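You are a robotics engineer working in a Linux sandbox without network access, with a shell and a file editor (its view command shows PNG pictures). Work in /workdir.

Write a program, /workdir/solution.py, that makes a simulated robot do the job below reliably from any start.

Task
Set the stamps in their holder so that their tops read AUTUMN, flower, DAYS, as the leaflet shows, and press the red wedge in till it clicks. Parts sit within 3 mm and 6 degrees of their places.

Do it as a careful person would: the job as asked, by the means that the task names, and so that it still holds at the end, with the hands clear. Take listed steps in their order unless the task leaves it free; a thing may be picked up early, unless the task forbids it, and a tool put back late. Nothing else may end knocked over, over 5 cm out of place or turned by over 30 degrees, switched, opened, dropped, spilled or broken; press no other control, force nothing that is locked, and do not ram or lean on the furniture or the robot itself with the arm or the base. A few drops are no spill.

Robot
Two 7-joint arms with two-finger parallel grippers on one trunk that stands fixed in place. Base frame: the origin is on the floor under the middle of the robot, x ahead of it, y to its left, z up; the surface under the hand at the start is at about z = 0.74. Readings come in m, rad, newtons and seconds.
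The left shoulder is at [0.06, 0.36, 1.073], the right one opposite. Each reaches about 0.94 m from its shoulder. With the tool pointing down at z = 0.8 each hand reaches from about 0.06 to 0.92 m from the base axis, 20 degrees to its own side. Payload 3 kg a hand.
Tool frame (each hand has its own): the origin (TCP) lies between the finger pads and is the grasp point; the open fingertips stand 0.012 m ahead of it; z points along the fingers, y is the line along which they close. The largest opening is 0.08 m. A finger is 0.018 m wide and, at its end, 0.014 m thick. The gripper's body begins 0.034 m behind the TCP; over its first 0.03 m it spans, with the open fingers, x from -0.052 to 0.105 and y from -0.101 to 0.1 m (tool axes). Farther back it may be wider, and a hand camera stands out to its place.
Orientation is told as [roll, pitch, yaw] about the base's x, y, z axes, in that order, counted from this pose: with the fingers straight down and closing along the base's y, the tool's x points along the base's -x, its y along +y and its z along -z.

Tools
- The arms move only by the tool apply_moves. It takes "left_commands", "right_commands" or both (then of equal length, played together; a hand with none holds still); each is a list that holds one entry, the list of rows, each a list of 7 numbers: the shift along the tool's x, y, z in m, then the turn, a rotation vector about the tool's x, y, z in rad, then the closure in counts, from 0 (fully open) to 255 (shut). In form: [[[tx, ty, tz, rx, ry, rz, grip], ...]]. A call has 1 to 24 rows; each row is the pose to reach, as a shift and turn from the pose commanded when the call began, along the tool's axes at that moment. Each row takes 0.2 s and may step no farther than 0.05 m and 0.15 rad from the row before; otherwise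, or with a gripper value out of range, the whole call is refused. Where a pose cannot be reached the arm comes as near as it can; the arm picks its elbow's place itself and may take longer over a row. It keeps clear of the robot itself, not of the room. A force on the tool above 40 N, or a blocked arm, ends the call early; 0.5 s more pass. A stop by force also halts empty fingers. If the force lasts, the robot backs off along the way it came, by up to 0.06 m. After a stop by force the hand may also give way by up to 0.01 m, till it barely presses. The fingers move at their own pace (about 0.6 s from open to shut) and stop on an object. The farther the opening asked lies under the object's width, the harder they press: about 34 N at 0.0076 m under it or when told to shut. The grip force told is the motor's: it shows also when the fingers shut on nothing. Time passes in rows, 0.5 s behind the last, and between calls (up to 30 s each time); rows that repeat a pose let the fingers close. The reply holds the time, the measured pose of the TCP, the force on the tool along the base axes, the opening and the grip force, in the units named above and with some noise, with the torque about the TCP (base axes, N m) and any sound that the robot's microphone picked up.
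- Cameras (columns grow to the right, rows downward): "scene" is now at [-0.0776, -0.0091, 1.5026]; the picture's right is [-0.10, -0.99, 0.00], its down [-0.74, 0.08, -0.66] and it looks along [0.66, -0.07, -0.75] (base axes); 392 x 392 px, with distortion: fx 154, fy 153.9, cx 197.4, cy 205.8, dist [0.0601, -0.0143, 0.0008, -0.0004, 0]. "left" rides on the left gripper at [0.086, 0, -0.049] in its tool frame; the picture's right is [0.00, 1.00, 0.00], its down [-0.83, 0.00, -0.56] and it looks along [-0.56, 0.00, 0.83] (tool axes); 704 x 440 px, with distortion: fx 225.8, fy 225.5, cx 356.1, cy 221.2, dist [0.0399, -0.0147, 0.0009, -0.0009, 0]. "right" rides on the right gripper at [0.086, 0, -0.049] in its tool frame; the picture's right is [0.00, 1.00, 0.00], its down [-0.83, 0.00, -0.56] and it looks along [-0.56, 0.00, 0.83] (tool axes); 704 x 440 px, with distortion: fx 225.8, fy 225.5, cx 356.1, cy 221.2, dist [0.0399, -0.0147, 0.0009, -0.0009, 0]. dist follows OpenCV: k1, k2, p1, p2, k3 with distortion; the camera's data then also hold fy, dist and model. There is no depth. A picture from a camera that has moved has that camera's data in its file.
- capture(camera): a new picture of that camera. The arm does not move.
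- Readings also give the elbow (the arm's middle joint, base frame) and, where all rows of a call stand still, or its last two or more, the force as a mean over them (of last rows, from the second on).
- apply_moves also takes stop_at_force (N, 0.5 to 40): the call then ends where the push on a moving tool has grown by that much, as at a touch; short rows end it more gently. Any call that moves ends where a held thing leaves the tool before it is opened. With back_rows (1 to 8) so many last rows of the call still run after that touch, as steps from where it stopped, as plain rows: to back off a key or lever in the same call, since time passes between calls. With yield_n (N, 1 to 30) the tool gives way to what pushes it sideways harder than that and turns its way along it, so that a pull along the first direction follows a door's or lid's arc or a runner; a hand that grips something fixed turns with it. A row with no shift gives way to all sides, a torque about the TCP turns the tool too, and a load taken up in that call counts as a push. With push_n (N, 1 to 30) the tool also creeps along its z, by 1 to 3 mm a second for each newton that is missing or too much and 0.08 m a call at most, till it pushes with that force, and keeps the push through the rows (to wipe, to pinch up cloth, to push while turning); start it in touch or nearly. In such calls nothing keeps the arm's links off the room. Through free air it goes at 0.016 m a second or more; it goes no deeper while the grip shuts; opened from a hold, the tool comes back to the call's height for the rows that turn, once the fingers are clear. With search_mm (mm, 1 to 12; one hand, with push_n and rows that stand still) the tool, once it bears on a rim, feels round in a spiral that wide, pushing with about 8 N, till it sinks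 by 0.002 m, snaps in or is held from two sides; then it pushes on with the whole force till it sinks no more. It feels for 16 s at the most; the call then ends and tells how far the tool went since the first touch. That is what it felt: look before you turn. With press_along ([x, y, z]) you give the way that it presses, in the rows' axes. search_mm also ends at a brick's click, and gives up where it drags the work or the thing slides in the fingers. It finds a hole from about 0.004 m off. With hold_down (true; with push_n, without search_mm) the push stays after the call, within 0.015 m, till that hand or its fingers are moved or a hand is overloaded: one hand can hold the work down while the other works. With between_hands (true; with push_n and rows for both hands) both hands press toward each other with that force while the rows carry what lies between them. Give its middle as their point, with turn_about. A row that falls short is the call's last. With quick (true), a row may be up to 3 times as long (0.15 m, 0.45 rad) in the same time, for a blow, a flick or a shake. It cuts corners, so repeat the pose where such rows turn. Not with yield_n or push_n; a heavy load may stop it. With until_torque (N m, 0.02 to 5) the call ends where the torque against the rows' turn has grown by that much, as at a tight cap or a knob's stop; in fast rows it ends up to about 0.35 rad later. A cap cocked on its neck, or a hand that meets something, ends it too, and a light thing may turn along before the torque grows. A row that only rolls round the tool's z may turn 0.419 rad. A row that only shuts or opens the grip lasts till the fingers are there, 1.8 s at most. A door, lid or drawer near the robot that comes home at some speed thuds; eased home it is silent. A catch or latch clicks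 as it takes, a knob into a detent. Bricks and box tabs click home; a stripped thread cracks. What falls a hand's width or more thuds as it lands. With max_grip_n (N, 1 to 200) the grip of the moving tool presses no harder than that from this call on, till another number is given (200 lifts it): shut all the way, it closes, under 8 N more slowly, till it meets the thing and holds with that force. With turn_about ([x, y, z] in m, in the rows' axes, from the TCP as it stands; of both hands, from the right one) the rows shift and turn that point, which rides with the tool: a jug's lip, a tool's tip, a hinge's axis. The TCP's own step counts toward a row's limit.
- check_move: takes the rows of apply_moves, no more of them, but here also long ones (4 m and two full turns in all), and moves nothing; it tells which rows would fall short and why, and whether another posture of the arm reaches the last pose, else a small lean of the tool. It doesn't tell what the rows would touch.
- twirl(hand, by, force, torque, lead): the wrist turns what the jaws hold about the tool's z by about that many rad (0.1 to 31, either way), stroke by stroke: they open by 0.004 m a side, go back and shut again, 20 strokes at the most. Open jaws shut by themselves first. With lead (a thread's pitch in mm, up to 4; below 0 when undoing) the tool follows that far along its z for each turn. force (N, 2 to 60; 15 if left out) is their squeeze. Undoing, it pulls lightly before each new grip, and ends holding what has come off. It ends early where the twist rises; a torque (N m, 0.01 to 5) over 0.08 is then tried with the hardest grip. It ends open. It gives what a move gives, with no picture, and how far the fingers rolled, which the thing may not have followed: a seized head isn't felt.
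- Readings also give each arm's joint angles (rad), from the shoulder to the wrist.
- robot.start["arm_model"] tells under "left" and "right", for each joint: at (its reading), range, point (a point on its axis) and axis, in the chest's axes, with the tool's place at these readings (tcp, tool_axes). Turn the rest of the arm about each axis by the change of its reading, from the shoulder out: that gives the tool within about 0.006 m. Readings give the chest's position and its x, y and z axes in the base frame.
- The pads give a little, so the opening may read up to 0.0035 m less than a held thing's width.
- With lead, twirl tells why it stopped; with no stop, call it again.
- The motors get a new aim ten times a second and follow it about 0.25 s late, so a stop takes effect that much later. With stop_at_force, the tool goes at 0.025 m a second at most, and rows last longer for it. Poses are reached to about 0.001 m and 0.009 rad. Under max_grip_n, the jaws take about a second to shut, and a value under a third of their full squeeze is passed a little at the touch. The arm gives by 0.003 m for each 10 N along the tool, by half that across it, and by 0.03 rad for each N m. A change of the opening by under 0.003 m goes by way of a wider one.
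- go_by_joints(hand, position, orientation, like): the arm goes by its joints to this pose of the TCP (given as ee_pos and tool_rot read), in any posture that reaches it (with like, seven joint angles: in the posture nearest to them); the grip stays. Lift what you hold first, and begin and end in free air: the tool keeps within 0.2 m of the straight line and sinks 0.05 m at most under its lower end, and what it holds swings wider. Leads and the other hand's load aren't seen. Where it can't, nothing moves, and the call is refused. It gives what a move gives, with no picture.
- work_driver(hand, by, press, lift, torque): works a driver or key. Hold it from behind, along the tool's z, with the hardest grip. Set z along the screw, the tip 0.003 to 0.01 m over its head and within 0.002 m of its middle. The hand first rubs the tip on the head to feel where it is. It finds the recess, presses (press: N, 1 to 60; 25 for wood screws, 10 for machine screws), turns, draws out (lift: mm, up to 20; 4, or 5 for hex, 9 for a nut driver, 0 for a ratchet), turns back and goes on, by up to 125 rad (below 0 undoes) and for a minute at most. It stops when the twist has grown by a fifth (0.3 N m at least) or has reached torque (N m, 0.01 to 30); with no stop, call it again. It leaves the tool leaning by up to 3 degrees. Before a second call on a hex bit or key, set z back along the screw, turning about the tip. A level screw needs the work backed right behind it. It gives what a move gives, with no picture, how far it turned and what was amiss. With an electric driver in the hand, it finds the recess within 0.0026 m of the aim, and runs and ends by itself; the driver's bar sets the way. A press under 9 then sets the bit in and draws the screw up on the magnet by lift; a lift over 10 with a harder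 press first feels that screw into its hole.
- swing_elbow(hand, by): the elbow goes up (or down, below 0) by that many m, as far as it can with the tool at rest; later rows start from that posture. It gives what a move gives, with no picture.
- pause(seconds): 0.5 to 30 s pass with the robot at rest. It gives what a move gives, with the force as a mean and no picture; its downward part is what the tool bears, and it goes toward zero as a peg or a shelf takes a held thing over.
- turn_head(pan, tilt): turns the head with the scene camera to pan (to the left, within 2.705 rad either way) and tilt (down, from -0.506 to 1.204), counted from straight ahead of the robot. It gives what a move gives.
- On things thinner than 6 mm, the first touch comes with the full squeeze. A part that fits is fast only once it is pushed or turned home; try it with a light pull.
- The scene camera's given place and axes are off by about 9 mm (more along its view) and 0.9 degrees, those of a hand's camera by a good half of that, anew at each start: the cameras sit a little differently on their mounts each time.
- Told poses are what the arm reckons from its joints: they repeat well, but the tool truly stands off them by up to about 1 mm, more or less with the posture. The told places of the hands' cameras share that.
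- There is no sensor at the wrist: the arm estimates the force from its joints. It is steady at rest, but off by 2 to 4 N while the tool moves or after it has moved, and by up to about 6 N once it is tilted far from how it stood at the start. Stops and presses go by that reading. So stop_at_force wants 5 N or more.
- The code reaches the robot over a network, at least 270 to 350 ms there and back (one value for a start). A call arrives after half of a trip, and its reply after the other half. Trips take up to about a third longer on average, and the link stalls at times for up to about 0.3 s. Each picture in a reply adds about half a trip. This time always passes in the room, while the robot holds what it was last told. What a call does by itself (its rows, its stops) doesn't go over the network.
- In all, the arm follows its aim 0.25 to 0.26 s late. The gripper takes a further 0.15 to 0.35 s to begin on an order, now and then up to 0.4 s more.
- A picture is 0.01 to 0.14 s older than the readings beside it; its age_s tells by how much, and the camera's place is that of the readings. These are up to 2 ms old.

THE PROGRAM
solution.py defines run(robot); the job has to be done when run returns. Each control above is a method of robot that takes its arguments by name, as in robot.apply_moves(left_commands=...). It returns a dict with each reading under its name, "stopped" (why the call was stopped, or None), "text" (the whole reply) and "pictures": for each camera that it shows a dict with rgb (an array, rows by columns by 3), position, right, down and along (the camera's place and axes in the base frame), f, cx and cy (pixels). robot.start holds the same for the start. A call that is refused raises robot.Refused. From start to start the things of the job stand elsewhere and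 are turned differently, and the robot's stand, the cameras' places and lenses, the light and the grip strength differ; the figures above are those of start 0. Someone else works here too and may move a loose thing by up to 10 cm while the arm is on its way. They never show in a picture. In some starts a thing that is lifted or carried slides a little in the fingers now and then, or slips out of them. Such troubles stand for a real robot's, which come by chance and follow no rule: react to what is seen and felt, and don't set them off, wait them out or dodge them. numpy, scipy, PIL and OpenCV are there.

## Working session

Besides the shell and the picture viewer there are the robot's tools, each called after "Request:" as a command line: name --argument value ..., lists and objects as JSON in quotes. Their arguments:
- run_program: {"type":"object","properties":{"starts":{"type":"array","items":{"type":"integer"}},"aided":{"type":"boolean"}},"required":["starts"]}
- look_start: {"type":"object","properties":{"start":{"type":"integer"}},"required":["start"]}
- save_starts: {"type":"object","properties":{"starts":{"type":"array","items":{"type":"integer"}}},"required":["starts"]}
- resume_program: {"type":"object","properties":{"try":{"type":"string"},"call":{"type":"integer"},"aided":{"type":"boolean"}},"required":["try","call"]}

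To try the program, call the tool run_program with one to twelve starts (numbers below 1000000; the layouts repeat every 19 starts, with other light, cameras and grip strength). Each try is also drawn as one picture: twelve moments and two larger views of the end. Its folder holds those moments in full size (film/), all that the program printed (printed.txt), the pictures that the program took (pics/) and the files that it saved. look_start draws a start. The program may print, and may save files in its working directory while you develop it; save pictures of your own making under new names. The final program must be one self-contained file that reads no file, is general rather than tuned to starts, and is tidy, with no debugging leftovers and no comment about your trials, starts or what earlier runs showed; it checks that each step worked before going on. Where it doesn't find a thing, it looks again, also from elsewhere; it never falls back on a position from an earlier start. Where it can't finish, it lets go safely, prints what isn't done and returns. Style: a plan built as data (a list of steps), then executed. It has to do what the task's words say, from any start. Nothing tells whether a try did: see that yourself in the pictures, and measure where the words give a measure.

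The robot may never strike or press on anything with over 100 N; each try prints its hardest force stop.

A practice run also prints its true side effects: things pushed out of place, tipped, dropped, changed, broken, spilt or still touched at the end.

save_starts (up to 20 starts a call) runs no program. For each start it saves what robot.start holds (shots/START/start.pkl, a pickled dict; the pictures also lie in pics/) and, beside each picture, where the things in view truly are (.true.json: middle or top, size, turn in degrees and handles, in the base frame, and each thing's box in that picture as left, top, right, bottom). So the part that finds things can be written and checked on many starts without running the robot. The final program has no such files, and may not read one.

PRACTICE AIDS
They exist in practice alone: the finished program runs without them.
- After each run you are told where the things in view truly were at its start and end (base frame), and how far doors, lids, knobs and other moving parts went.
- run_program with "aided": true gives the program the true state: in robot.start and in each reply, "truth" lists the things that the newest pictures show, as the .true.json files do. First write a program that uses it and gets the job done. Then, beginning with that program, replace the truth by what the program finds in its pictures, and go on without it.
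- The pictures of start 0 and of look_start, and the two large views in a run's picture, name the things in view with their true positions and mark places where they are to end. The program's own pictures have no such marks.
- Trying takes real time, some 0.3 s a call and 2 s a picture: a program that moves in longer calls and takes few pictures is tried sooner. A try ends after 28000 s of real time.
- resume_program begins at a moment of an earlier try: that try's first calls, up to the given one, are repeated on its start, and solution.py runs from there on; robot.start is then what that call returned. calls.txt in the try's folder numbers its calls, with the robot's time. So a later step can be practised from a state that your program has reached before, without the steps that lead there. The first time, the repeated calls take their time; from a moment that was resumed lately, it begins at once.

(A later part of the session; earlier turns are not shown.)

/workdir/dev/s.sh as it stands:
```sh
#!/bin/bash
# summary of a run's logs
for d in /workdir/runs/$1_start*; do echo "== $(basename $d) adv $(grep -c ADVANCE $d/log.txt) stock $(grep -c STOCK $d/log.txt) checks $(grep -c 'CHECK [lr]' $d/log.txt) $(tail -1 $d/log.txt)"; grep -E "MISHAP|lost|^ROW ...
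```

Request:
run_program --starts '[57,60,63,64,67,71,75,58,68,69,70,72]' --aided true

```text
start 57: the program ran to its end; ended at 1156 s after 691 calls; force stops 0; side effects: none; picture: runs/013_start57/film.png
truly, at the start (base frame, m): letter a stamp middle [0.78, 0.281, 0.776], turned 69.0 degrees; letter a stamp middle [0.565, 0.006, 0.776], turned 122.0 degrees; letter d stamp middle [0.468, -0.113, 0.749], turned 81.0 degrees; letter m stamp middle [0.771, 0.242, 0.776], turned 151.0 degrees; letter n stamp middle [0.826, -0.112, 0.776], turned 147.0 degrees; letter s stamp middle [0.785, -0.232, 0.776], turned -163.0 degrees; letter t stamp middle [0.612, -0.09, 0.776], turned -39.0 degrees; letter u stamp middle [0.844, -0.043, 0.776], turned 74.0 degrees; letter u stamp middle [0.785, -0.286, 0.776], turned -60.0 degrees; letter y stamp middle [0.818, -0.19, 0.776], turned 89.0 degrees; flower stamp middle [0.745, -0.389, 0.749], turned 80.0 degrees; locking wedge middle [0.663, -0.075, 0.776], turned -121.0 degrees; letter r stamp middle [0.69, -0.17, 0.776], turned -81.0 degrees; letter e stamp middle [0.635, 0.24, 0.776], turned -98.0 degrees; letter o stamp middle [0.58, 0.13, 0.776], turned -104.0 degrees; stamp project board middle [0.68, -0.02, 0.755], turned -90.0 degrees
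truly, at the end (base frame, m): letter a stamp middle [0.756, 0.078, 0.78], turned -90.0 degrees; letter a stamp middle [0.755, -0.066, 0.78], turned -90.0 degrees; letter d stamp middle [0.756, -0.048, 0.78], turned -90.0 degrees; letter m stamp middle [0.755, 0.006, 0.78], turned -90.0 degrees; letter n stamp middle [0.755, -0.012, 0.78], turned -90.0 degrees; letter s stamp middle [0.756, -0.103, 0.78], turned -91.0 degrees; letter t stamp middle [0.755, 0.042, 0.78], turned -90.0 degrees; letter u stamp middle [0.755, 0.024, 0.78], turned -90.0 degrees; letter u stamp middle [0.755, 0.06, 0.78], turned -90.0 degrees; letter y stamp middle [0.755, -0.084, 0.78], turned -90.0 degrees; flower stamp middle [0.755, -0.03, 0.78], turned -90.0 degrees; locking wedge middle [0.755, -0.12, 0.783], turned -90.0 degrees; cloth middle [0.674, 0.483, 0.746], its own corners [[0.536, 0.586, 0.743], [0.535, 0.378, 0.745], [0.825, 0.403, 0.741], [0.811, 0.542, 0.741]], 59% lying open; letter e stamp middle [0.635, 0.24, 0.776], turned -98.0 degrees
Trying again: there is no safe way to move the U
The stamps are set and the wedge has clicked.

start 60: the program ran to its end; ended at 824 s after 452 calls; force stops 0; side effects: none; picture: runs/013_start60/film.png
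truly, at the start (base frame, m): letter a stamp middle [0.574, 0.178, 0.776], turned 38.0 degrees; letter a stamp middle [0.69, -0.006, 0.776], turned -52.0 degrees; letter d stamp middle [0.854, 0.014, 0.776], turned 86.0 degrees; letter m stamp middle [0.513, 0.048, 0.751], turned -80.0 degrees; letter n stamp middle [0.669, -0.06, 0.776], turned 43.0 degrees; letter s stamp middle [0.782, -0.257, 0.776], turned -178.0 degrees; letter t stamp middle [0.61, -0.208, 0.776], turned -154.0 degrees; letter u stamp middle [0.591, -0.106, 0.776], turned 80.0 degrees; letter u stamp middle [0.751, -0.372, 0.749], turned 145.0 degrees; letter y stamp middle [0.537, -0.019, 0.758], turned 90.0 degrees; flower stamp middle [0.723, 0.045, 0.776], turned -69.0 degrees; locking wedge middle [0.766, -0.306, 0.776], turned -148.0 degrees; letter o stamp middle [0.63, 0.18, 0.776], turned -104.0 degrees; letter e stamp middle [0.685, 0.29, 0.776], turned -98.0 degrees; letter r stamp middle [0.74, -0.12, 0.776], turned -81.0 degrees; cloth middle [0.724, 0.533, 0.746], its own corners [[0.586, 0.636, 0.743], [0.585, 0.428, 0.745], [0.875, 0.453, 0.741], [0.861, 0.592, 0.741]], 59% lying open
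truly, at the end (base frame, m): letter a stamp middle [0.806, -0.017, 0.78], turned -90.0 degrees; letter a stamp middle [0.805, 0.128, 0.78], turned -90.0 degrees; letter d stamp middle [0.805, 0.002, 0.78], turned -90.0 degrees; letter m stamp middle [0.805, 0.056, 0.78], turned -90.0 degrees; letter n stamp middle [0.805, 0.038, 0.78], turned 90.0 degrees; letter s stamp middle [0.806, -0.054, 0.78], turned -91.0 degrees; letter t stamp middle [0.805, 0.092, 0.78], turned -90.0 degrees; letter u stamp middle [0.805, 0.11, 0.78], turned -90.0 degrees; letter u stamp middle [0.805, 0.074, 0.78], turned -90.0 degrees; letter y stamp middle [0.806, -0.035, 0.78], turned -90.0 degrees; flower stamp middle [0.806, 0.02, 0.78], turned -90.0 degrees; locking wedge middle [0.805, -0.069, 0.783], turned -90.0 degrees
The stamps are set and the wedge has clicked.

start 63: the program ran to its end; ended at 1355 s after 676 calls; force stops 0; side effects: none; picture: runs/013_start63/film.png
truly, at the start (base frame, m): letter a stamp middle [0.614, 0.076, 0.776], turned -47.0 degrees; letter a stamp middle [0.547, 0.316, 0.776], turned 158.0 degrees; letter d stamp middle [0.801, -0.037, 0.776], turned -154.0 degrees; letter m stamp middle [0.537, 0.146, 0.776], turned 150.0 degrees; letter n stamp middle [0.552, 0.069, 0.776], turned 171.0 degrees; letter s stamp middle [0.46, 0.069, 0.749], turned -120.0 degrees; letter t stamp middle [0.524, -0.112, 0.776], turned -6.0 degrees; letter u stamp middle [0.759, -0.231, 0.776], turned -66.0 degrees; letter u stamp middle [0.826, 0.105, 0.776], turned 172.0 degrees; letter y stamp middle [0.815, -0.101, 0.776], turned 38.0 degrees; flower stamp middle [0.696, -0.21, 0.776], turned -143.0 degrees; locking wedge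 middle [0.634, -0.075, 0.776], turned 45.0 degrees; letter o stamp middle [0.58, 0.23, 0.776], turned -104.0 degrees; letter r stamp middle [0.69, -0.07, 0.776], turned -81.0 degrees; letter e stamp middle [0.635, 0.34, 0.776], turned -98.0 degrees; stamp project board middle [0.68, 0.08, 0.755], turned -90.0 degrees
truly, at the end (base frame, m): letter a stamp middle [0.754, 0.177, 0.78], turned -90.0 degrees; letter a stamp middle [0.754, 0.032, 0.78], turned -90.0 degrees; letter d stamp middle [0.755, 0.05, 0.78], turned -90.0 degrees; letter m stamp middle [0.754, 0.105, 0.78], turned -90.0 degrees; letter n stamp middle [0.754, 0.087, 0.78], turned 90.0 degrees; letter s stamp middle [0.755, -0.005, 0.78], turned -89.0 degrees; letter t stamp middle [0.754, 0.141, 0.78], turned -90.0 degrees; letter u stamp middle [0.755, 0.123, 0.78], turned -90.0 degrees; letter u stamp middle [0.754, 0.159, 0.78], turned -90.0 degrees; letter y stamp middle [0.755, 0.014, 0.78], turned -91.0 degrees; flower stamp middle [0.754, 0.069, 0.78], turned 90.0 degrees; locking wedge middle [0.755, -0.02, 0.783], turned 91.0 degrees; letter e stamp middle [0.635, 0.34, 0.776], turned -98.0 degrees; letter o stamp middle [0.58, 0.23, 0.776], turned -104.0 degrees; cloth middle [0.674, 0.583, 0.746], its own corners [[0.536, 0.685, 0.743], [0.535, 0.478, 0.745], [0.825, 0.503, 0.741], [0.812, 0.641, 0.741]], 59% lying open
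Trying again: stopped in row 15 (left hand): the held thing left the tool; the commanded pose is now the measured one
Trying again: stopped in row 13 (right hand): the held thing left the tool; the commanded pose is now the measured one
Trying again: stopped in row 7 (right hand): the held thing left the tool; the commanded pose is now the measured one
Trying again: stopped in row 8 (left hand): the held thing left the tool; the commanded pose is now the measured one
The stamps are set and the wedge has clicked.

start 64: the program ran to its end; ended at 833 s after 478 calls; force stops 0; side effects: none; picture: runs/013_start64/film.png
truly, at the start (base frame, m): letter a stamp middle [0.714, 0.4, 0.776], turned 130.0 degrees; letter a stamp middle [0.473, 0.121, 0.749], turned 35.0 degrees; letter d stamp middle [0.736, 0.258, 0.776], turned 145.0 degrees; letter m stamp middle [0.797, 0.076, 0.776], turned -177.0 degrees; letter n stamp middle [0.597, 0.379, 0.776], turned 43.0 degrees; letter s stamp middle [0.684, 0.162, 0.776], turned 97.0 degrees; letter t stamp middle [0.486, -0.026, 0.758], turned -135.0 degrees; letter u stamp middle [0.567, 0.168, 0.776], turned 99.0 degrees; letter u stamp middle [0.609, 0.107, 0.776], turned 145.0 degrees; letter y stamp middle [0.653, 0.064, 0.776], turned 61.0 degrees; flower stamp middle [0.603, 0.153, 0.776], turned -170.0 degrees; locking wedge middle [0.557, -0.292, 0.746], turned -88.0 degrees; letter e stamp middle [0.635, 0.34, 0.776], turned -98.0 degrees; letter o stamp middle [0.58, 0.23, 0.776], turned -104.0 degrees; letter r stamp middle [0.69, -0.07, 0.776], turned -81.0 degrees; stamp project board middle [0.68, 0.08, 0.755], turned -90.0 degrees
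truly, at the end (base frame, m): letter a stamp middle [0.756, 0.177, 0.78], turned -90.0 degrees; letter a stamp middle [0.756, 0.032, 0.78], turned -90.0 degrees; letter d stamp middle [0.755, 0.051, 0.78], turned -90.0 degrees; letter m stamp middle [0.756, 0.105, 0.78], turned -90.0 degrees; letter n stamp middle [0.756, 0.087, 0.78], turned 90.0 degrees; letter s stamp middle [0.755, -0.006, 0.78], turned -90.0 degrees; letter t stamp middle [0.755, 0.141, 0.78], turned -90.0 degrees; letter u stamp middle [0.756, 0.123, 0.78], turned -90.0 degrees; letter u stamp middle [0.756, 0.159, 0.78], turned -90.0 degrees; letter y stamp middle [0.755, 0.014, 0.78], turned -90.0 degrees; flower stamp middle [0.755, 0.069, 0.78], turned -90.0 degrees; locking wedge middle [0.755, -0.021, 0.783], turned 90.0 degrees; letter e stamp middle [0.635, 0.34, 0.776], turned -98.0 degrees; letter o stamp middle [0.58, 0.23, 0.776], turned -104.0 degrees; cloth middle [0.674, 0.583, 0.746], its own corners [[0.536, 0.685, 0.743], [0.535, 0.478, 0.745], [0.825, 0.503, 0.741], [0.812, 0.641, 0.741]], 59% lying open
The stamps are set and the wedge has clicked.

start 67: the program ran to its end; ended at 742 s after 425 calls; force stops 0; side effects: none; picture: runs/013_start67/film.png
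truly, at the start (base frame, m): letter a stamp middle [0.62, 0.104, 0.776], turned -33.0 degrees; letter a stamp middle [0.693, 0.195, 0.776], turned 68.0 degrees; letter d stamp middle [0.557, 0.029, 0.776], turned -52.0 degrees; letter m stamp middle [0.634, 0.233, 0.776], turned -122.0 degrees; letter n stamp middle [0.537, 0.085, 0.776], turned 128.0 degrees; letter s stamp middle [0.558, -0.183, 0.776], turned 50.0 degrees; letter t stamp middle [0.803, 0.149, 0.776], turned 17.0 degrees; letter u stamp middle [0.642, 0.317, 0.776], turned 84.0 degrees; letter u stamp middle [0.809, -0.148, 0.776], turned -13.0 degrees; letter y stamp middle [0.549, -0.088, 0.776], turned -169.0 degrees; flower stamp middle [0.487, -0.083, 0.749], turned -66.0 degrees; locking wedge middle [0.607, -0.152, 0.776], turned -143.0 degrees; letter e stamp middle [0.635, 0.39, 0.776], turned -98.0 degrees; letter o stamp middle [0.58, 0.28, 0.776], turned -104.0 degrees; letter r stamp middle [0.69, -0.02, 0.776], turned -81.0 degrees; stamp project board middle [0.68, 0.13, 0.755], turned -90.0 degrees
truly, at the end (base frame, m): letter a stamp middle [0.755, 0.084, 0.78], turned -90.0 degrees; letter a stamp middle [0.755, 0.228, 0.78], turned -90.0 degrees; letter d stamp middle [0.755, 0.102, 0.78], turned -90.0 degrees; letter m stamp middle [0.755, 0.156, 0.78], turned -90.0 degrees; letter n stamp middle [0.755, 0.138, 0.78], turned 90.0 degrees; letter s stamp middle [0.755, 0.048, 0.78], turned -91.0 degrees; letter t stamp middle [0.755, 0.192, 0.78], turned -90.0 degrees; letter u stamp middle [0.756, 0.21, 0.78], turned -90.0 degrees; letter u stamp middle [0.755, 0.174, 0.78], turned -90.0 degrees; letter y stamp middle [0.755, 0.066, 0.78], turned -91.0 degrees;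 flower stamp middle [0.755, 0.12, 0.78], turned 90.0 degrees; locking wedge middle [0.755, 0.031, 0.783], turned 90.0 degrees; letter e stamp middle [0.635, 0.39, 0.776], turned -98.0 degrees; letter o stamp middle [0.58, 0.28, 0.776], turned -104.0 degrees; cloth middle [0.674, 0.633, 0.746], its own corners [[0.536, 0.736, 0.743], [0.535, 0.528, 0.745], [0.825, 0.553, 0.741], [0.811, 0.692, 0.741]], 59% lying open
Trying again: stopped in row 10 (left hand): the held thing left the tool; the commanded pose is now the measured one
The stamps are set and the wedge has clicked.

start 71: the program ran to its end; ended at 644 s after 386 calls; force stops 0; side effects: none; picture: runs/013_start71/film.png
truly, at the start (base frame, m): letter a stamp middle [0.596, 0.468, 0.776], turned -108.0 degrees; letter a stamp middle [0.48, 0.297, 0.776], turned -128.0 degrees; letter d stamp middle [0.633, 0.212, 0.776], turned -14.0 degrees; letter m stamp middle [0.631, 0.161, 0.776], turned 67.0 degrees; letter n stamp middle [0.479, 0.009, 0.776], turned -76.0 degrees; letter s stamp middle [0.663, -0.21, 0.776], turned -13.0 degrees; letter t stamp middle [0.607, 0.026, 0.776], turned 155.0 degrees; letter u stamp middle [0.773, 0.029, 0.776], turned 57.0 degrees; letter u stamp middle [0.486, -0.144, 0.776], turned 122.0 degrees; letter y stamp middle [0.415, 0.07, 0.751], turned -114.0 degrees; flower stamp middle [0.438, 0.172, 0.749], turned 132.0 degrees; locking wedge middle [0.555, 0.119, 0.776], turned 169.0 degrees; letter e stamp middle [0.585, 0.39, 0.776], turned -98.0 degrees; letter r stamp middle [0.64, -0.02, 0.776], turned -81.0 degrees; letter o stamp middle [0.53, 0.28, 0.776], turned -104.0 degrees; stamp project board middle [0.63, 0.13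, 0.755], turned -90.0 degrees
truly, at the end (base frame, m): letter a stamp middle [0.705, 0.083, 0.78], turned -90.0 degrees; letter a stamp middle [0.706, 0.228, 0.78], turned -90.0 degrees; letter d stamp middle [0.705, 0.101, 0.78], turned -90.0 degrees; letter m stamp middle [0.705, 0.156, 0.78], turned -90.0 degrees; letter n stamp middle [0.705, 0.138, 0.78], turned -91.0 degrees; letter s stamp middle [0.705, 0.045, 0.78], turned -89.0 degrees; letter t stamp middle [0.706, 0.192, 0.78], turned -90.0 degrees; letter u stamp middle [0.706, 0.21, 0.78], turned -90.0 degrees; letter u stamp middle [0.705, 0.174, 0.78], turned -90.0 degrees; letter y stamp middle [0.705, 0.065, 0.78], turned -90.0 degrees; flower stamp middle [0.705, 0.12, 0.78], turned 90.0 degrees; locking wedge middle [0.555, 0.119, 0.776], turned 169.0 degrees; letter o stamp middle [0.53, 0.28, 0.776], turned -104.0 degrees
Stopped: stamp 11, S, is no longer seen in its place. Not done: check the row; press the wedge in till it clicks; see that the spare stamps stand as before; take the hands clear.

start 75: the program ran to its end; ended at 795 s after 400 calls; force stops 1, the hardest at 40 N; side effects: none; picture: runs/013_start75/film.png
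truly, at the start (base frame, m): letter a stamp middle [0.809, 0.286, 0.776], turned -15.0 degrees; letter a stamp middle [0.856, 0.05, 0.776], turned -17.0 degrees; letter d stamp middle [0.65, -0.057, 0.776], turned -178.0 degrees; letter m stamp middle [0.684, -0.035, 0.776], turned -159.0 degrees; letter n stamp middle [0.688, 0.325, 0.776], turned -89.0 degrees; letter s stamp middle [0.605, 0.06, 0.776], turned 43.0 degrees; letter t stamp middle [0.594, -0.007, 0.776], turned 159.0 degrees; letter u stamp middle [0.765, -0.206, 0.776], turned 81.0 degrees; letter u stamp middle [0.672, 0.055, 0.776], turned 46.0 degrees; letter y stamp middle [0.608, -0.059, 0.776], turned -2.0 degrees; flower stamp middle [0.688, -0.382, 0.749], turned 134.0 degrees; locking wedge middle [0.786, -0.277, 0.776], turned -38.0 degrees; letter o stamp middle [0.63, 0.18, 0.776], turned -104.0 degrees; letter e stamp middle [0.685, 0.29, 0.776], turned -98.0 degrees; letter r stamp middle [0.74, -0.12, 0.776], turned -81.0 degrees; stamp project board middle [0.73, 0.03, 0.755], turned -90.0 degrees
truly, at the end (base frame, m): letter a stamp middle [0.805, -0.016, 0.78], turned -90.0 degrees; letter a stamp middle [0.804, 0.128, 0.78], turned -90.0 degrees; letter d stamp middle [0.805, 0.002, 0.78], turned -90.0 degrees; letter m stamp middle [0.805, 0.056, 0.78], turned -90.0 degrees; letter n stamp middle [0.805, 0.038, 0.78], turned -90.0 degrees; letter s stamp middle [0.804, -0.053, 0.78], turned -90.0 degrees; letter t stamp middle [0.804, 0.092, 0.78], turned -90.0 degrees; letter u stamp middle [0.805, 0.074, 0.78], turned -90.0 degrees; letter u stamp middle [0.804, 0.11, 0.78], turned -90.0 degrees; letter y stamp middle [0.804, -0.034, 0.78], turned -89.0 degrees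; flower stamp middle [0.804, 0.02, 0.78], turned -90.0 degrees; locking wedge middle [0.805, -0.069, 0.783], turned 92.0 degrees
The stamps are set and the wedge has clicked.

start 58: the program ran to its end; ended at 618 s after 346 calls; force stops 0; side effects: none; picture: runs/013_start58/film.png
truly, at the start (base frame, m): letter a stamp middle [0.557, 0.215, 0.776], turned 126.0 degrees; letter a stamp middle [0.814, -0.061, 0.776], turned -74.0 degrees; letter d stamp middle [0.671, 0.064, 0.776], turned -177.0 degrees; letter m stamp middle [0.644, -0.031, 0.776], turned -147.0 degrees; letter n stamp middle [0.696, -0.078, 0.776], turned -43.0 degrees; letter s stamp middle [0.823, 0.007, 0.776], turned 144.0 degrees; letter t stamp middle [0.794, -0.299, 0.776], turned 117.0 degrees; letter u stamp middle [0.653, -0.248, 0.776], turned 28.0 degrees; letter u stamp middle [0.533, -0.252, 0.776], turned 26.0 degrees; letter y stamp middle [0.555, -0.081, 0.776], turned -9.0 degrees; flower stamp middle [0.676, -0.357, 0.776], turned 115.0 degrees; locking wedge middle [0.586, 0.012, 0.776], turned 68.0 degrees; letter o stamp middle [0.58, 0.13, 0.776], turned -104.0 degrees; letter e stamp middle [0.635, 0.24, 0.776], turned -98.0 degrees; letter r stamp middle [0.69, -0.17, 0.776], turned -81.0 degrees; stamp project board middle [0.68, -0.02, 0.755], turned -90.0 degrees
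truly, at the end (base frame, m): letter a stamp middle [0.755, -0.068, 0.78], turned -90.0 degrees; letter a stamp middle [0.754, 0.078, 0.78], turned -90.0 degrees; letter d stamp middle [0.755, -0.05, 0.78], turned -90.0 degrees; letter m stamp middle [0.755, 0.006, 0.78], turned -90.0 degrees; letter n stamp middle [0.755, -0.013, 0.78], turned -90.0 degrees; letter s stamp middle [0.755, -0.105, 0.78], turned -89.0 degrees; letter t stamp middle [0.755, 0.042, 0.78], turned -90.0 degrees; letter u stamp middle [0.755, 0.06, 0.78], turned -90.0 degrees; letter u stamp middle [0.755, 0.024, 0.78], turned -90.0 degrees; letter y stamp middle [0.755, -0.086, 0.78], turned -90.0 degrees; flower stamp middle [0.755, -0.031, 0.78], turned 90.0 degrees; locking wedge middle [0.755, -0.12, 0.783], turned 91.0 degrees; cloth middle [0.674, 0.483, 0.746], its own corners [[0.536, 0.585, 0.743], [0.535, 0.378, 0.745], [0.825, 0.403, 0.741], [0.812, 0.541, 0.741]], 59% lying open; letter e stamp middle [0.635, 0.24, 0.776], turned -98.0 degrees
The stamps are set and the wedge has clicked.

start 68: the program ran to its end; ended at 682 s after 415 calls; force stops 0; side effects: none; picture: runs/013_start68/film.png
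truly, at the start (base frame, m): letter a stamp middle [0.553, 0.328, 0.776], turned 113.0 degrees; letter a stamp middle [0.591, 0.298, 0.776], turned 171.0 degrees; letter d stamp middle [0.784, 0.239, 0.776], turned 157.0 degrees; letter m stamp middle [0.589, 0.16, 0.776], turned -103.0 degrees; letter n stamp middle [0.796, 0.131, 0.776], turned -168.0 degrees; letter s stamp middle [0.538, 0.093, 0.776], turned 57.0 degrees; letter t stamp middle [0.615, 0.122, 0.776], turned 66.0 degrees; letter u stamp middle [0.531, 0.049, 0.776], turned 3.0 degrees; letter u stamp middle [0.71, 0.147, 0.776], turned -40.0 degrees; letter y stamp middle [0.798, -0.074, 0.776], turned 172.0 degrees; flower stamp middle [0.783, -0.225, 0.776], turned 84.0 degrees; locking wedge middle [0.548, -0.077, 0.776], turned -163.0 degrees; letter r stamp middle [0.69, -0.07, 0.776], turned -81.0 degrees; letter e stamp middle [0.635, 0.34, 0.776], turned -98.0 degrees; letter o stamp middle [0.58, 0.23, 0.776], turned -104.0 degrees; stamp project board middle [0.68, 0.08, 0.755], turned -90.0 degrees
truly, at the end (base frame, m): letter a stamp middle [0.755, 0.033, 0.78], turned -90.0 degrees; letter a stamp middle [0.755, 0.178, 0.78], turned -90.0 degrees; letter d stamp middle [0.755, 0.051, 0.78], turned -90.0 degrees; letter m stamp middle [0.755, 0.106, 0.78], turned -90.0 degrees; letter n stamp middle [0.755, 0.087, 0.78], turned 90.0 degrees; letter s stamp middle [0.754, -0.005, 0.78], turned -90.0 degrees; letter t stamp middle [0.755, 0.142, 0.78], turned -90.0 degrees; letter u stamp middle [0.755, 0.124, 0.78], turned -90.0 degrees; letter u stamp middle [0.755, 0.16, 0.78], turned -90.0 degrees; letter y stamp middle [0.754, 0.014, 0.78], turned -90.0 degrees; flower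 stamp middle [0.755, 0.069, 0.78], turned 90.0 degrees; locking wedge middle [0.755, -0.02, 0.783], turned -90.0 degrees; letter e stamp middle [0.635, 0.34, 0.776], turned -98.0 degrees; letter o stamp middle [0.58, 0.23, 0.776], turned -104.0 degrees; cloth middle [0.674, 0.583, 0.746], its own corners [[0.536, 0.685, 0.743], [0.535, 0.478, 0.745], [0.825, 0.503, 0.741], [0.812, 0.641, 0.741]], 59% lying open
Trying again: stopped in row 8 (left hand): the held thing left the tool; the commanded pose is now the measured one
The stamps are set and the wedge has clicked.

start 69: the program ran to its end; ended at 1036 s after 530 calls; force stops 0; side effects: none; picture: runs/013_start69/film.png
truly, at the start (base frame, m): letter a stamp middle [0.549, 0.291, 0.776], turned -43.0 degrees; letter a stamp middle [0.656, 0.41, 0.776], turned 33.0 degrees; letter d stamp middle [0.758, 0.05, 0.776], turned 79.0 degrees; letter m stamp middle [0.601, 0.048, 0.776], turned 21.0 degrees; letter n stamp middle [0.482, 0.188, 0.776], turned -68.0 degrees; letter s stamp middle [0.787, 0.092, 0.776], turned -123.0 degrees; letter t stamp middle [0.541, 0.088, 0.776], turned 17.0 degrees; letter u stamp middle [0.661, -0.19, 0.776], turned -138.0 degrees; letter u stamp middle [0.647, -0.011, 0.776], turned -90.0 degrees; letter y stamp middle [0.518, -0.169, 0.776], turned 5.0 degrees; flower stamp middle [0.65, 0.171, 0.776], turned 71.0 degrees; locking wedge middle [0.573, -0.036, 0.776], turned 119.0 degrees; letter o stamp middle [0.53, 0.23, 0.776], turned -104.0 degrees; letter e stamp middle [0.585, 0.34, 0.776], turned -98.0 degrees; letter r stamp middle [0.64, -0.07, 0.776], turned -81.0 degrees; stamp project board middle [0.63, 0.08, 0.755], turned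 -90.0 degrees
truly, at the end (base frame, m): letter a stamp middle [0.706, 0.178, 0.78], turned -90.0 degrees; letter a stamp middle [0.705, 0.034, 0.78], turned -90.0 degrees; letter d stamp middle [0.705, 0.052, 0.78], turned -90.0 degrees; letter m stamp middle [0.705, 0.106, 0.78], turned -90.0 degrees; letter n stamp middle [0.705, 0.088, 0.78], turned -90.0 degrees; letter s stamp middle [0.706, -0.004, 0.78], turned -90.0 degrees; letter t stamp middle [0.706, 0.142, 0.78], turned -90.0 degrees; letter u stamp middle [0.706, 0.124, 0.78], turned -90.0 degrees; letter u stamp middle [0.706, 0.16, 0.78], turned -90.0 degrees; letter y stamp middle [0.706, 0.015, 0.78], turned -90.0 degrees; flower stamp middle [0.706, 0.07, 0.78], turned 90.0 degrees; locking wedge middle [0.705, -0.019, 0.783], turned 90.0 degrees; cloth middle [0.624, 0.583, 0.746], its own corners [[0.486, 0.685, 0.743], [0.485, 0.478, 0.745], [0.775, 0.503, 0.741], [0.761, 0.642, 0.741]], 59% lying open; letter o stamp middle [0.53, 0.23, 0.776], turned -104.0 degrees
The stamps are set and the wedge has clicked.

start 70: the program ran to its end; ended at 567 s after 342 calls; force stops 0; side effects: none; picture: runs/013_start70/film.png
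truly, at the start (base frame, m): letter a stamp middle [0.57, 0.192, 0.776], turned -11.0 degrees; letter a stamp middle [0.524, 0.271, 0.776], turned -26.0 degrees; letter d stamp middle [0.699, 0.317, 0.776], turned -148.0 degrees; letter m stamp middle [0.759, 0.054, 0.776], turned -59.0 degrees; letter n stamp middle [0.705, 0.389, 0.776], turned 78.0 degrees; letter s stamp middle [0.508, 0.04, 0.776], turned -141.0 degrees; letter t stamp middle [0.647, -0.138, 0.776], turned 99.0 degrees; letter u stamp middle [0.51, -0.172, 0.776], turned -96.0 degrees; letter u stamp middle [0.628, 0.143, 0.776], turned -4.0 degrees; letter y stamp middle [0.54, -0.221, 0.776], turned -93.0 degrees; flower stamp middle [0.643, -0.023, 0.776], turned -99.0 degrees; locking wedge middle [0.622, 0.035, 0.776], turned 29.0 degrees; letter o stamp middle [0.53, 0.23, 0.776], turned -104.0 degrees; letter e stamp middle [0.585, 0.34, 0.776], turned -98.0 degrees; stamp holder middle [0.705, 0.08, 0.768], turned -90.0 degrees; stamp project board middle [0.63, 0.08, 0.755], turned -90.0 degrees
truly, at the end (base frame, m): letter a stamp middle [0.706, 0.178, 0.78], turned -90.0 degrees; letter a stamp middle [0.706, 0.034, 0.78], turned -90.0 degrees; letter d stamp middle [0.705, 0.052, 0.78], turned -90.0 degrees; letter m stamp middle [0.706, 0.106, 0.78], turned -90.0 degrees; letter n stamp middle [0.706, 0.088, 0.78], turned 90.0 degrees; letter s stamp middle [0.706, -0.003, 0.78], turned -90.0 degrees; letter t stamp middle [0.706, 0.142, 0.78], turned -90.0 degrees; letter u stamp middle [0.706, 0.124, 0.78], turned -90.0 degrees; letter u stamp middle [0.706, 0.16, 0.78], turned -90.0 degrees; letter y stamp middle [0.705, 0.016, 0.78], turned -90.0 degrees; flower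 stamp middle [0.706, 0.07, 0.78], turned -90.0 degrees; locking wedge middle [0.705, -0.02, 0.783], turned -90.0 degrees; letter e stamp middle [0.585, 0.34, 0.776], turned -98.0 degrees; cloth middle [0.624, 0.583, 0.746], its own corners [[0.486, 0.685, 0.743], [0.485, 0.478, 0.745], [0.775, 0.503, 0.741], [0.762, 0.641, 0.741]], 59% lying open; letter o stamp middle [0.53, 0.23, 0.776], turned -104.0 degrees
The stamps are set and the wedge has clicked.

start 72: the program ran to its end; ended at 572 s after 317 calls; force stops 0; side effects: none; picture: runs/013_start72/film.png
truly, at the start (base frame, m): letter a stamp middle [0.587, 0.128, 0.776], turned -13.0 degrees; letter a stamp middle [0.521, 0.068, 0.776], turned 34.0 degrees; letter d stamp middle [0.61, -0.053, 0.776], turned -101.0 degrees; letter m stamp middle [0.711, 0.138, 0.776], turned -121.0 degrees; letter n stamp middle [0.557, -0.128, 0.776], turned 60.0 degrees; letter s stamp middle [0.528, -0.076, 0.776], turned -11.0 degrees; letter t stamp middle [0.443, -0.029, 0.758], turned -27.0 degrees; letter u stamp middle [0.667, 0.149, 0.776], turned -20.0 degrees; letter u stamp middle [0.522, -0.252, 0.776], turned 93.0 degrees; letter y stamp middle [0.509, 0.026, 0.776], turned -132.0 degrees; flower stamp middle [0.544, -0.349, 0.776], turned 64.0 degrees; locking wedge middle [0.622, 0.068, 0.776], turned -27.0 degrees; letter r stamp middle [0.64, -0.17, 0.776], turned -81.0 degrees; letter e stamp middle [0.585, 0.24, 0.776], turned -98.0 degrees; stamp project board middle [0.63, -0.02, 0.755], turned -90.0 degrees; cloth middle [0.624, 0.483, 0.746], its own corners [[0.486, 0.585, 0.743], [0.485, 0.378, 0.745], [0.775, 0.403, 0.741], [0.762, 0.541, 0.741]], 59% lying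 open
truly, at the end (base frame, m): letter a stamp middle [0.706, 0.078, 0.78], turned -90.0 degrees; letter a stamp middle [0.706, -0.067, 0.78], turned -90.0 degrees; letter d stamp middle [0.705, -0.049, 0.78], turned -90.0 degrees; letter m stamp middle [0.706, 0.006, 0.78], turned -90.0 degrees; letter n stamp middle [0.706, -0.013, 0.78], turned 90.0 degrees; letter s stamp middle [0.705, -0.104, 0.78], turned -90.0 degrees; letter t stamp middle [0.706, 0.042, 0.78], turned -90.0 degrees; letter u stamp middle [0.706, 0.06, 0.78], turned -90.0 degrees; letter u stamp middle [0.706, 0.024, 0.78], turned -90.0 degrees; letter y stamp middle [0.705, -0.086, 0.78], turned -90.0 degrees; flower stamp middle [0.706, -0.031, 0.78], turned 90.0 degrees; locking wedge middle [0.706, -0.12, 0.783], turned -90.0 degrees; cloth middle [0.624, 0.483, 0.746], its own corners [[0.486, 0.585, 0.743], [0.485, 0.378, 0.745], [0.775, 0.403, 0.741], [0.762, 0.541, 0.741]], 59% lying open; letter e stamp middle [0.585, 0.24, 0.776], turned -98.0 degrees
The stamps are set and the wedge has clicked.
```

```bash
cd /workdir && dev/s.sh 013 200 8; grep -n -E "seated|CHECK_ROW" runs/013_start71/log.txt | cut -c1-150; tail -30 runs/013_start71/log.txt | cut -c1-170
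```

```text
== 013_start57 adv 29 stock 1 checks 44 END real 1548 cpu 161
  MISHAP in choose there is no safe way to move the U
  MISHAP in advance there is no safe way to move the U
  lost M [756.5, 3.0, 780.0] yaw -90 up 1 [true M err [1.5, 1.0, 0.0] yaw -90.0 tilt 0]
  lost A [564.9, 4.2, 776.0] yaw 123 up 1 [true A err [-0.1, -1.8, 0.0] yaw 122.0 tilt 0]
  lost O [580.3, 130.5, 776.0] yaw 76 up 1 [true O err [0.3, 0.5, 0.0] yaw -104.0 tilt 0]
  lost A [565.2, 5.2, 776.0] yaw 123 up 1 [true A err [0.2, -0.8, 0.0] yaw 122.0 tilt 0]
  lost D [538.0, -112.9, 776.0] yaw 31 up 1 [true D err [-0.0, -1.9, 0.0] yaw 31.0 tilt 0]
ROW A[1.5, -0.9] U[1.4, -0.9] T[0.9, -0.8] U[1.0, -0.7] M[0.9, -0.6] N[0.8, -0.4] flower[-0.7, 1.4] D[0.4, 1.5] A[-0.0, 1.3] Y[0.1, 1.2] S[0.4, 0.3]
== 013_start58 adv 17 stock 1 checks 0 END real 879 cpu 45
ROW A[-1.8, 0.9] U[-1.4, 0.9] T[-1.1, 0.9] U[-0.9, 0.9] M[-0.8, 0.8] N[-1.2, 0.3] flower[-0.3, -0.2] D[-0.2, -1.1] A[-0.2, -1.1] Y[0.1, -1.6] S[-0.3, -3.1]
    #343 611s r n13 F p[755.9, -123.9, 798.9] r[-0.0, -0.0, 90.0] f[-0.1, -0.9, 2.5] w21.5 q4,7=1.36,-1.18 {'stopped': 'touch', 'heard': 'snap'}
== 013_start60 adv 22 stock 1 checks 0 END real 1216 cpu 91
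ROW A[1.2, 1.1] U[1.7, 1.0] T[1.3, 1.1] U[1.0, 1.1] M[1.1, 1.2] N[-0.8, 1.0] flower[-0.3, 0.1] D[-0.4, -0.7] A[0.3, 0.7] Y[0.3, 0.4] S[0.3, -0.8]
    #449 816s r n17 F p[805.5, -76.0, 799.1] r[0.0, -10.0, 90.0] f[-1.5, 0.9, -1.0] w21.3 q4,7=0.908,-1.216 {'stopped': 'touch', 'heard': 'snap'}
== 013_start63 adv 34 stock 3 checks 0 END real 1696 cpu 236
    #92 188s l n15 p[747.1, 150.0, 852.3] r[-0.0, 0.0, -95.0] f[0.5, 0.7, -0.8] w0.0 q4,7=1.438,-1.021 {'stopped': 'stopped in row 15 (left hand): the held thing left the tool; the commanded pose is n
  MISHAP in advance stopped in row 15 (left hand): the held thing left the tool; the commanded pose is now the measured one
    #107 214s r n13 p[637.6, 19.8, 852.5] r[-0.0, -0.0, 0.0] f[-0.7, 1.4, -0.6] w0.0 q4,7=1.616,0.771 {'stopped': 'stopped in row 13 (right hand): the held thing left the tool; the commanded pose is n
  MISHAP in advance stopped in row 13 (right hand): the held thing left the tool; the commanded pose is now the measured one
    #301 639s r n17 p[542.3, -141.6, 853.0] r[0.0, -15.0, 119.0] f[-1.4, 1.4, 0.2] w0.0 q4,7=2.183,-1.049 {'stopped': 'stopped in row 7 (right hand): the held thing left the tool; the commanded pose i
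  MISHAP in advance stopped in row 7 (right hand): the held thing left the tool; the commanded pose is now the measured one
    #440 943s l n8 p[753.8, 104.3, 852.0] r[0.0, 0.0, -90.0] f[1.4, 0.6, 0.4] w0.0 q4,7=1.292,-1.621 {'stopped': 'stopped in row 8 (left hand): the held thing left the tool; the commanded pose is now 
  MISHAP in advance stopped in row 8 (left hand): the held thing left the tool; the commanded pose is now the measured one
== 013_start64 adv 24 stock 1 checks 0 END real 1207 cpu 98
  lost A [756.1, 32.9, 780.0] yaw -90 up 1 [true A err [1.1, 4.9, 0.0] yaw -89.0 tilt 0]
ROW A[0.5, 0.1] U[0.5, 0.1] T[0.1, 0.1] U[0.8, 0.2] M[0.6, 0.2] N[0.3, 0.0] flower[-0.3, 0.1] D[-0.1, 0.1] A[0.6, -0.3] Y[-0.2, -0.3] S[-0.2, -3.0]
    #475 825s r n13 F p[755.3, -23.5, 798.6] r[0.0, -0.0, 90.0] f[-2.3, 0.9, -0.6] w21.3 q4,7=1.044,-0.892 {'stopped': 'touch', 'heard': 'snap'}
== 013_start67 adv 19 stock 2 checks 0 END real 1126 cpu 87
ROW A[0.9, 0.9] U[1.0, 0.8] T[0.6, 0.7] U[0.5, 0.6] M[0.1, 0.5] N[0.3, 1.2] flower[0.3, 1.2] D[0.3, 1.3] A[0.4, 1.2] Y[0.7, 1.0] S[0.1, 0.9]
    #340 581s l n10 p[740.6, 11.4, 855.0] r[0.0, -0.0, -95.0] f[1.6, 0.9, 0.9] w0.0 q4,7=1.164,-1.061 {'stopped': 'stopped in row 10 (left hand): the held thing left the tool; the commanded pose is no
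  MISHAP in advance stopped in row 10 (left hand): the held thing left the tool; the commanded pose is now the measured one
    #416 727s l n13 F p[754.9, 26.9, 798.8] r[-0.0, -0.0, -90.0] f[-1.0, -0.9, -0.3] w21.2 q4,7=1.08,-1.133 {'stopped': 'touch', 'heard': 'snap'}
    #417 728s l n1 p[755.7, 28.0, 798.9] r[-0.0, -0.0, -90.0] f[1.8, 0.3, -2.5] w31.3 q4,7=1.079,-1.134 {'heard': 'pop'}
== 013_start68 adv 21 stock 1 checks 0 END real 1060 cpu 82
    #141 248s l n11 p[673.2, 14.9, 851.3] r[0.0, 0.0, -53.0] f[1.7, 0.8, -0.7] w0.0 q4,7=1.52,-0.031 {'stopped': 'stopped in row 8 (left hand): the held thing left the tool; the commanded pose is now 
  MISHAP in advance stopped in row 8 (left hand): the held thing left the tool; the commanded pose is now the measured one
ROW A[0.1, 0.6] U[0.1, 0.5] T[-0.3, 0.5] U[0.1, 0.4] M[0.1, 0.3] N[-0.1, 0.3] flower[-0.1, 0.3] D[-0.3, -0.2] A[-0.0, -0.5] Y[-0.4, -0.9] S[-0.6, -3.8]
    #405 660s r n13 F p[754.4, -23.4, 799.8] r[0.0, -0.0, 90.0] f[-1.1, 0.7, 0.0] w21.2 q4,7=1.028,-0.815 {'stopped': 'touch', 'heard': 'snap'}
== 013_start69 adv 24 stock 5 checks 0 END real 1453 cpu 234
  lost M [601.9, 48.0, 776.0] yaw 20 up 1 [true M err [0.9, -0.0, 0.0] yaw 21.0 tilt 0]
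  lost D [760.9, 50.5, 776.0] yaw 79 up 1 [true D err [2.9, 0.5, 0.0] yaw 79.0 tilt 0]
  lost M [602.0, 47.7, 776.0] yaw 21 up 1 [true M err [1.0, -0.3, 0.0] yaw 21.0 tilt 0]
ROW A[0.6, 1.1] U[0.6, 0.9] T[0.3, 0.8] U[0.2, 0.7] M[-0.0, 0.7] N[0.2, 1.2] flower[0.3, 0.7] D[0.1, 0.6] A[-0.1, 0.5] Y[0.6, 0.2] S[0.4, -1.9]
    #527 1028s l n7 F p[706.5, -23.3, 798.6] r[0.0, -0.0, -90.0] f[1.0, 0.7, 2.1] w21.6 q4,7=1.171,-1.466 {'stopped': 'touch', 'heard': 'snap'}
== 013_start70 adv 15 stock 1 checks 0 END real 807 cpu 40
ROW A[-0.2, 0.4] U[-0.1, 0.5] T[-0.5, 0.6] U[-0.1, 0.7] M[-0.3, 0.8] N[-0.6, 1.0] flower[0.0, 0.1] D[-0.4, 0.2] A[0.2, 0.2] Y[-0.3, 0.0] S[0.2, -1.1]
    #339 560s l n13 F p[705.7, -24.2, 798.4] r[0.0, 0.0, -90.0] f[-0.4, 2.9, -0.3] w21.6 q4,7=1.225,-0.833 {'stopped': 'touch', 'heard': 'snap'}
== 013_start71 adv 16 stock 1 checks 12 END real 1045 cpu 85
== 013_start72 adv 16 stock 1 checks 0 END real 879 cpu 72
ROW A[0.5, 2.1] U[0.4, 2.0] T[-0.2, 2.0] U[-0.3, 1.9] M[-0.4, 1.8] N[-0.3, 1.7] flower[-0.7, 1.3] D[-0.6, 1.6] A[-0.3, 1.4] Y[-0.2, 0.9] S[-0.7, -1.3]
    #314 565s r n13 F p[705.7, -124.3, 798.6] r[0.0, -0.0, 90.0] f[-5.4, 0.3, 1.2] w21.3 q4,7=1.597,-0.899 {'stopped': 'touch', 'heard': 'snap'}
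== 013_start75 adv 20 stock 2 checks 0 END real 1111 cpu 100
  lost R [739.0, -120.0, 776.0] yaw -80 up 1 [true R err [-1.0, 0.0, 0.0] yaw -81.0 tilt 0]
ROW A[0.5, 1.6] U[0.6, 1.4] T[0.4, 1.4] U[0.8, 1.2] M[0.6, 1.0] N[0.2, 0.8] flower[1.4, 0.1] D[1.0, 0.6] A[0.9, 0.8] Y[0.7, 0.7] S[0.0, -0.2]
    #397 787s r n16 F p[804.7, -75.6, 798.5] r[-0.0, -10.0, 91.0] f[-5.5, -0.6, 11.6] w21.6 q4,7=0.848,-1.609 {'heard': 'snap'}
    #398 789s r n1 p[804.6, -76.5, 792.8] r[0.0, -10.0, 91.0] f[-2.1, 1.4, -0.3] w31.5 q4,7=0.829,-1.602 {'stopped': 'stopped in row 1 (right hand): the force on the tool passed its limit at 40 N (the
65:  seated 0: A [706.3, 228.5, 780.0] yaw -90 up 1 [true A err [1.3, 0.5, 0.0] yaw -90.0 tilt 0]
99:  seated 1: U [707.1, 210.4, 780.0] yaw -90 up 1 [true U err [1.1, 0.4, 0.0] yaw -90.0 tilt 0]
124:  seated 2: T [706.0, 191.4, 780.0] yaw -89 up 1 [true T err [1.0, 0.4, 0.0] yaw -89.0 tilt 0]
159:  seated 3: U [705.6, 173.2, 780.0] yaw -91 up 1 [true U err [0.6, 0.2, 0.0] yaw -90.0 tilt 0]
186:  seated 4: M [706.1, 156.4, 780.0] yaw -91 up 1 [true M err [1.1, 0.4, 0.0] yaw -91.0 tilt 0]
205:  seated 5: N [706.1, 138.0, 780.0] yaw -90 up 1 [true N err [1.1, 0.0, 0.0] yaw -90.0 tilt 0]
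256:  seated 6: flower [706.0, 120.3, 780.0] yaw -90 up 1 [true flower err [1.0, 0.3, 0.0] yaw 90.0 tilt 0]
275:  seated 7: D [705.9, 100.1, 780.0] yaw -90 up 1 [true D err [0.9, 0.1, 0.0] yaw -90.0 tilt 0]
300:  seated 8: A [706.9, 84.1, 780.0] yaw -89 up 1 [true A err [0.9, 0.1, 0.0] yaw -90.0 tilt 0]
354:  seated 9: Y [706.4, 61.9, 780.0] yaw -89 up 1 [true Y err [1.4, -0.1, 0.0] yaw -89.0 tilt 0]
390:  seated 10: S [704.5, 44.8, 780.0] yaw -89 up 1 [true S err [-0.5, -0.2, 0.0] yaw -89.0 tilt 0]
391:CHECK_ROW
    #358 CHECK right hand would fall short: row 10, 11, 12 (row 10: joint 1 at its end (1 is at the shoulder); short by 0.005 m and 0.017 rad; another posture of the arm 
    #360 CHECK right hand would fall short: row 10, 11, 12 (row 10: joint 1 at its end (1 is at the shoulder); short by 0.041 m and 0.227 rad; another posture of the arm 
    #362 CHECK right hand would fall short: row 10, 11, 12 (row 10: joint 1 at its end (1 is at the shoulder); short by 0.01 m and 0.052 rad; another posture of the arm r
  choose S [663.2, -209.4, 776.0] yaw -13 up 1 [true S err [0.2, 0.6, 0.0] yaw -13.0 tilt 0] -> SLOT right pick [667.6, -210.4, 792.0] 167/-20 put [706.6, 41.3, 796.0] 90
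    #365 597s r n1 p[667.3, -211.0, 880.9] r[-0.0, -20.0, 167.0] f[0.6, -0.3, 0.8] w36.5 q4,7=1.529,-2.11 
    #366 602s r n18 F p[667.8, -210.2, 792.2] r[-0.0, -20.0, 167.0] f[-0.6, -0.1, 1.2] w36.5 q4,7=1.513,-2.155 
    #367 603s r n1 p[667.8, -210.6, 792.1] r[-0.0, -20.0, 167.0] f[-0.7, -0.4, 1.5] w21.4 q4,7=1.515,-2.154 
    #368 607s r n14 p[706.9, 41.4, 883.7] r[0.0, -20.0, 90.0] f[-0.4, -1.3, -1.0] w21.4 q4,7=1.344,-0.627 
    #369 pic 66 {'camera': 'right'}
    #370 608s r n1 p[704.4, 36.0, 883.7] r[0.0, -20.0, 90.0] f[0.0, 0.2, -0.8] w21.4 q4,7=1.37,-0.627 
    #371 613s r n20 F p[705.0, 35.6, 799.3] r[0.0, -20.0, 90.0] f[0.5, 0.2, 0.9] w21.4 q4,7=1.325,-0.653 {'stopped': 'touch'}
    #372 615s r n4 F p[705.1, 45.5, 800.6] r[-0.0, -20.0, 90.0] f[0.6, -3.9, -0.5] w21.4 q4,7=1.295,-0.616 
    #373 616s r n1 p[704.7, 47.4, 800.0] r[-0.0, -20.0, 90.0] f[1.3, -0.4, 0.4] w31.3 q4,7=1.293,-0.614 
    #374 617s r n2 p[704.6, 46.8, 888.1] r[-0.0, -20.0, 90.0] f[1.0, -0.8, -0.9] w31.3 q4,7=1.347,-0.597 
    #375 pic 67 {'camera': 'right'}
  holder holder [704.5, 130.4, 768.5] yaw -90 up 1 [true holder err [-0.5, -0.6, 0.5] yaw -90.0 tilt 0]
  seated 10: S [704.5, 44.8, 780.0] yaw -89 up 1 [true S err [-0.5, -0.2, 0.0] yaw -89.0 tilt 0]
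CHECK_ROW
    #376 623s r n19 p[350.5, -500.8, 999.3] r[0.0, -0.0, -0.0] f[1.4, 0.1, -0.6] w31.3 q4,7=2.759,0.384 
    #377 626s l n14 p[704.8, 194.9, 853.9] r[-0.0, 0.0, -89.0] f[-1.1, 1.4, 0.2] w31.3 q4,7=1.705,-0.89 
    #378 pic 68 {'camera': 'left'}
    #379 631s l n14 p[349.4, 499.6, 999.3] r[-0.0, -0.0, 0.0] f[0.2, -0.3, 0.6] w31.3 q4,7=2.84,-0.86 
    #380 635s r n19 p[704.3, 47.6, 888.6] r[0.0, -20.0, 90.0] f[-0.2, -1.0, -0.9] w31.3 q4,7=1.333,-0.613 
    #381 pic 69 {'camera': 'right'}
    #382 637s r n1 p[704.2, 47.2, 887.0] r[0.0, -20.0, 90.0] f[0.1, -0.5, -0.5] w31.3 q4,7=1.339,-0.606 
    #383 pic 70 {'camera': 'right'}
    #384 639s r n1 p[704.2, 47.2, 887.0] r[0.0, -20.0, 90.0] f[0.1, -0.6, -0.6] w31.3 q4,7=1.339,-0.606 
    #385 pic 71 {'camera': 'right'}
    #386 644s r n19 p[349.8, -499.6, 999.0] r[0.0, -0.0, -0.0] f[1.3, 0.8, -0.1] w31.3 q4,7=2.768,0.379 
END real 1045 cpu 85
```

```bash
cd /workdir && cat dev/rp.py | head -40; sed -n 392,402p runs/013_start75/log.txt | cut -c1-100 >/dev/null; grep -n -A4 "#397 " runs/013_start75/log.txt | cut -c1-330; grep -B4 -A3 "#417 " runs/013_start67/log.txt | cut -c1-200; ls start0 start0/pics
```

```text
import sys, pickle, glob, numpy as np, cv2
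sys.path.insert(0,'/workdir/dev')
from sol import *
def nm(t): return "wedge" if "wedge" in t else "flower" if "flower" in t else "holder" if "holder" in t else t[7:8].upper()
def load(run):
    """list of dict(n, hand, pic, hidden, truth, width)"""
    rec=pickle.load(open(f'/workdir/runs/{run}/rec.pkl','rb'))
    files=[f for f in sorted(glob.glob(f'/workdir/runs/{run}/pics/*.png'),key=lambda f:int(f.split('/')[-1].split('_')[0])) if not f.split('/')[-1].startswith('000')]
    out=[]; k=0; state={}
    for n,(m,kw,rep) in enumerate(rec):
        state.update({a:b for a,b in rep.items() if a.startswith(('left_','right_'))})
        if m=='capture':
            h=kw['camera']; pic=dict(rep['pictures'][h]); pic['rgb']=cv2.imread(files[k])[:,:,::-1]; f=files[k]; k+=1
            if h=='scene': continue
            p=np.array(state[h+'_ee_pos']); ax=Rotation.from_euler("xyz",state[h+'_tool_rot']).as_matrix()@TOOL_DOWN
            hid=[p+b@ax.T for b in np.split(finger_points(state[h+'_width']),2)]
            out.append(dict(n=n,hand=h,pic=pic,hidden=hid,truth=rep.get('truth'),width=state[h+'_width'],file=f,point=p,axes=ax))
    return rec,out
def setup(run,all=True):
    count=open(f'/workdir/runs/{run}/log.txt').read().split('STOCK')[0].count(' pic ')
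    rec,P=load(run); P=P if all else P[:count]
    st=rec[0][2]; pics={}
    for c,p in st['pictures'].items():
        p=dict(p); p['rgb']=cv2.imread(f'/workdir/runs/{run}/pics/000_{c}.png')[:,:,::-1]; pics[c]=p
    bench=Bench(spot_holder([View(p) for p in pics.values()])); L=Labels(); bench.rough=bench.holder
    S=[(p['hand'],p['pic'],p['hidden']) for p in P[:count]]
    views=[View(b,hidden=c) for a,b,c in S]
    bench.board=bench.holder=measure_holder(views,bench.holder)[1]; bench.first=bench.holder
    mounts=calibrate(L,bench,S)
    for p in P: p['view']=View(p['pic'],mounts[p['hand']],p['hidden'])
    bench.views=[p['view'] for p in P[:count]]; bench.score,bench.holder=measure_holder(bench.views,bench.holder); bench.board=bench.holder
    return rec,P,bench,L
442:    #397 787s r n16 F p[804.7, -75.6, 798.5] r[-0.0, -10.0, 91.0] f[-5.5, -0.6, 11.6] w21.6 q4,7=0.848,-1.609 {'heard': 'snap'}
443-    #398 789s r n1 p[804.6, -76.5, 792.8] r[0.0, -10.0, 91.0] f[-2.1, 1.4, -0.3] w31.5 q4,7=0.829,-1.602 {'stopped': 'stopped in row 1 (right hand): the force on the tool passed its limit at 40 N (the reading'}
444-    #399 791s r n2 p[804.8, -75.9, 863.9] r[0.0, -10.0, 90.0] f[-0.1, 2.1, -2.4] w31.5 q4,7=0.885,-1.6 
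445-  holder holder [803.8, 29.0, 768.5] yaw -90 up 1 [true holder err [-1.2, -2.0, 0.5] yaw -90.0 tilt 0]
446-    #400 795s r n18 p[349.0, -498.5, 1000.8] r[-0.0, -0.0, -0.0] f[-1.2, 1.9, -0.6] w31.5 q4,7=2.787,-1.171 
    #413 721s l n11 p[754.5, 27.3, 854.8] r[0.0, 0.0, -90.0] f[1.1, 0.5, -1.2] w21.2 q4,7=1.117,-1.136 
    #414 pic 92 {'camera': 'left'}
    #415 723s l n1 p[755.4, 27.4, 855.2] r[0.0, -0.0, -90.0] f[0.1, -0.6, -0.9] w21.2 q4,7=1.11,-1.136 
    #416 727s l n13 F p[754.9, 26.9, 798.8] r[-0.0, -0.0, -90.0] f[-1.0, -0.9, -0.3] w21.2 q4,7=1.08,-1.133 {'stopped': 'touch', 'heard': 'snap'}
    #417 728s l n1 p[755.7, 28.0, 798.9] r[-0.0, -0.0, -90.0] f[1.8, 0.3, -2.5] w31.3 q4,7=1.079,-1.134 {'heard': 'pop'}
    #418 730s l n2 p[754.7, 28.2, 854.4] r[-0.0, -0.0, -90.0] f[1.3, -1.0, 0.2] w31.3 q4,7=1.115,-1.133 
  holder holder [755.0, 130.6, 768.5] yaw -90 up 1 [true holder err [0.0, -0.4, 0.5] yaw -90.0 tilt 0]
    #419 733s l n12 p[674.4, -19.9, 829.1] r[0.0, -0.0, 1.0] f[1.4, 0.3, -0.6] w31.3 q4,7=1.445,0.417 
start0:
pics

start0/pics:
000_left.json
000_left.png
000_right.json
000_right.png
000_scene.json
000_scene.png
```

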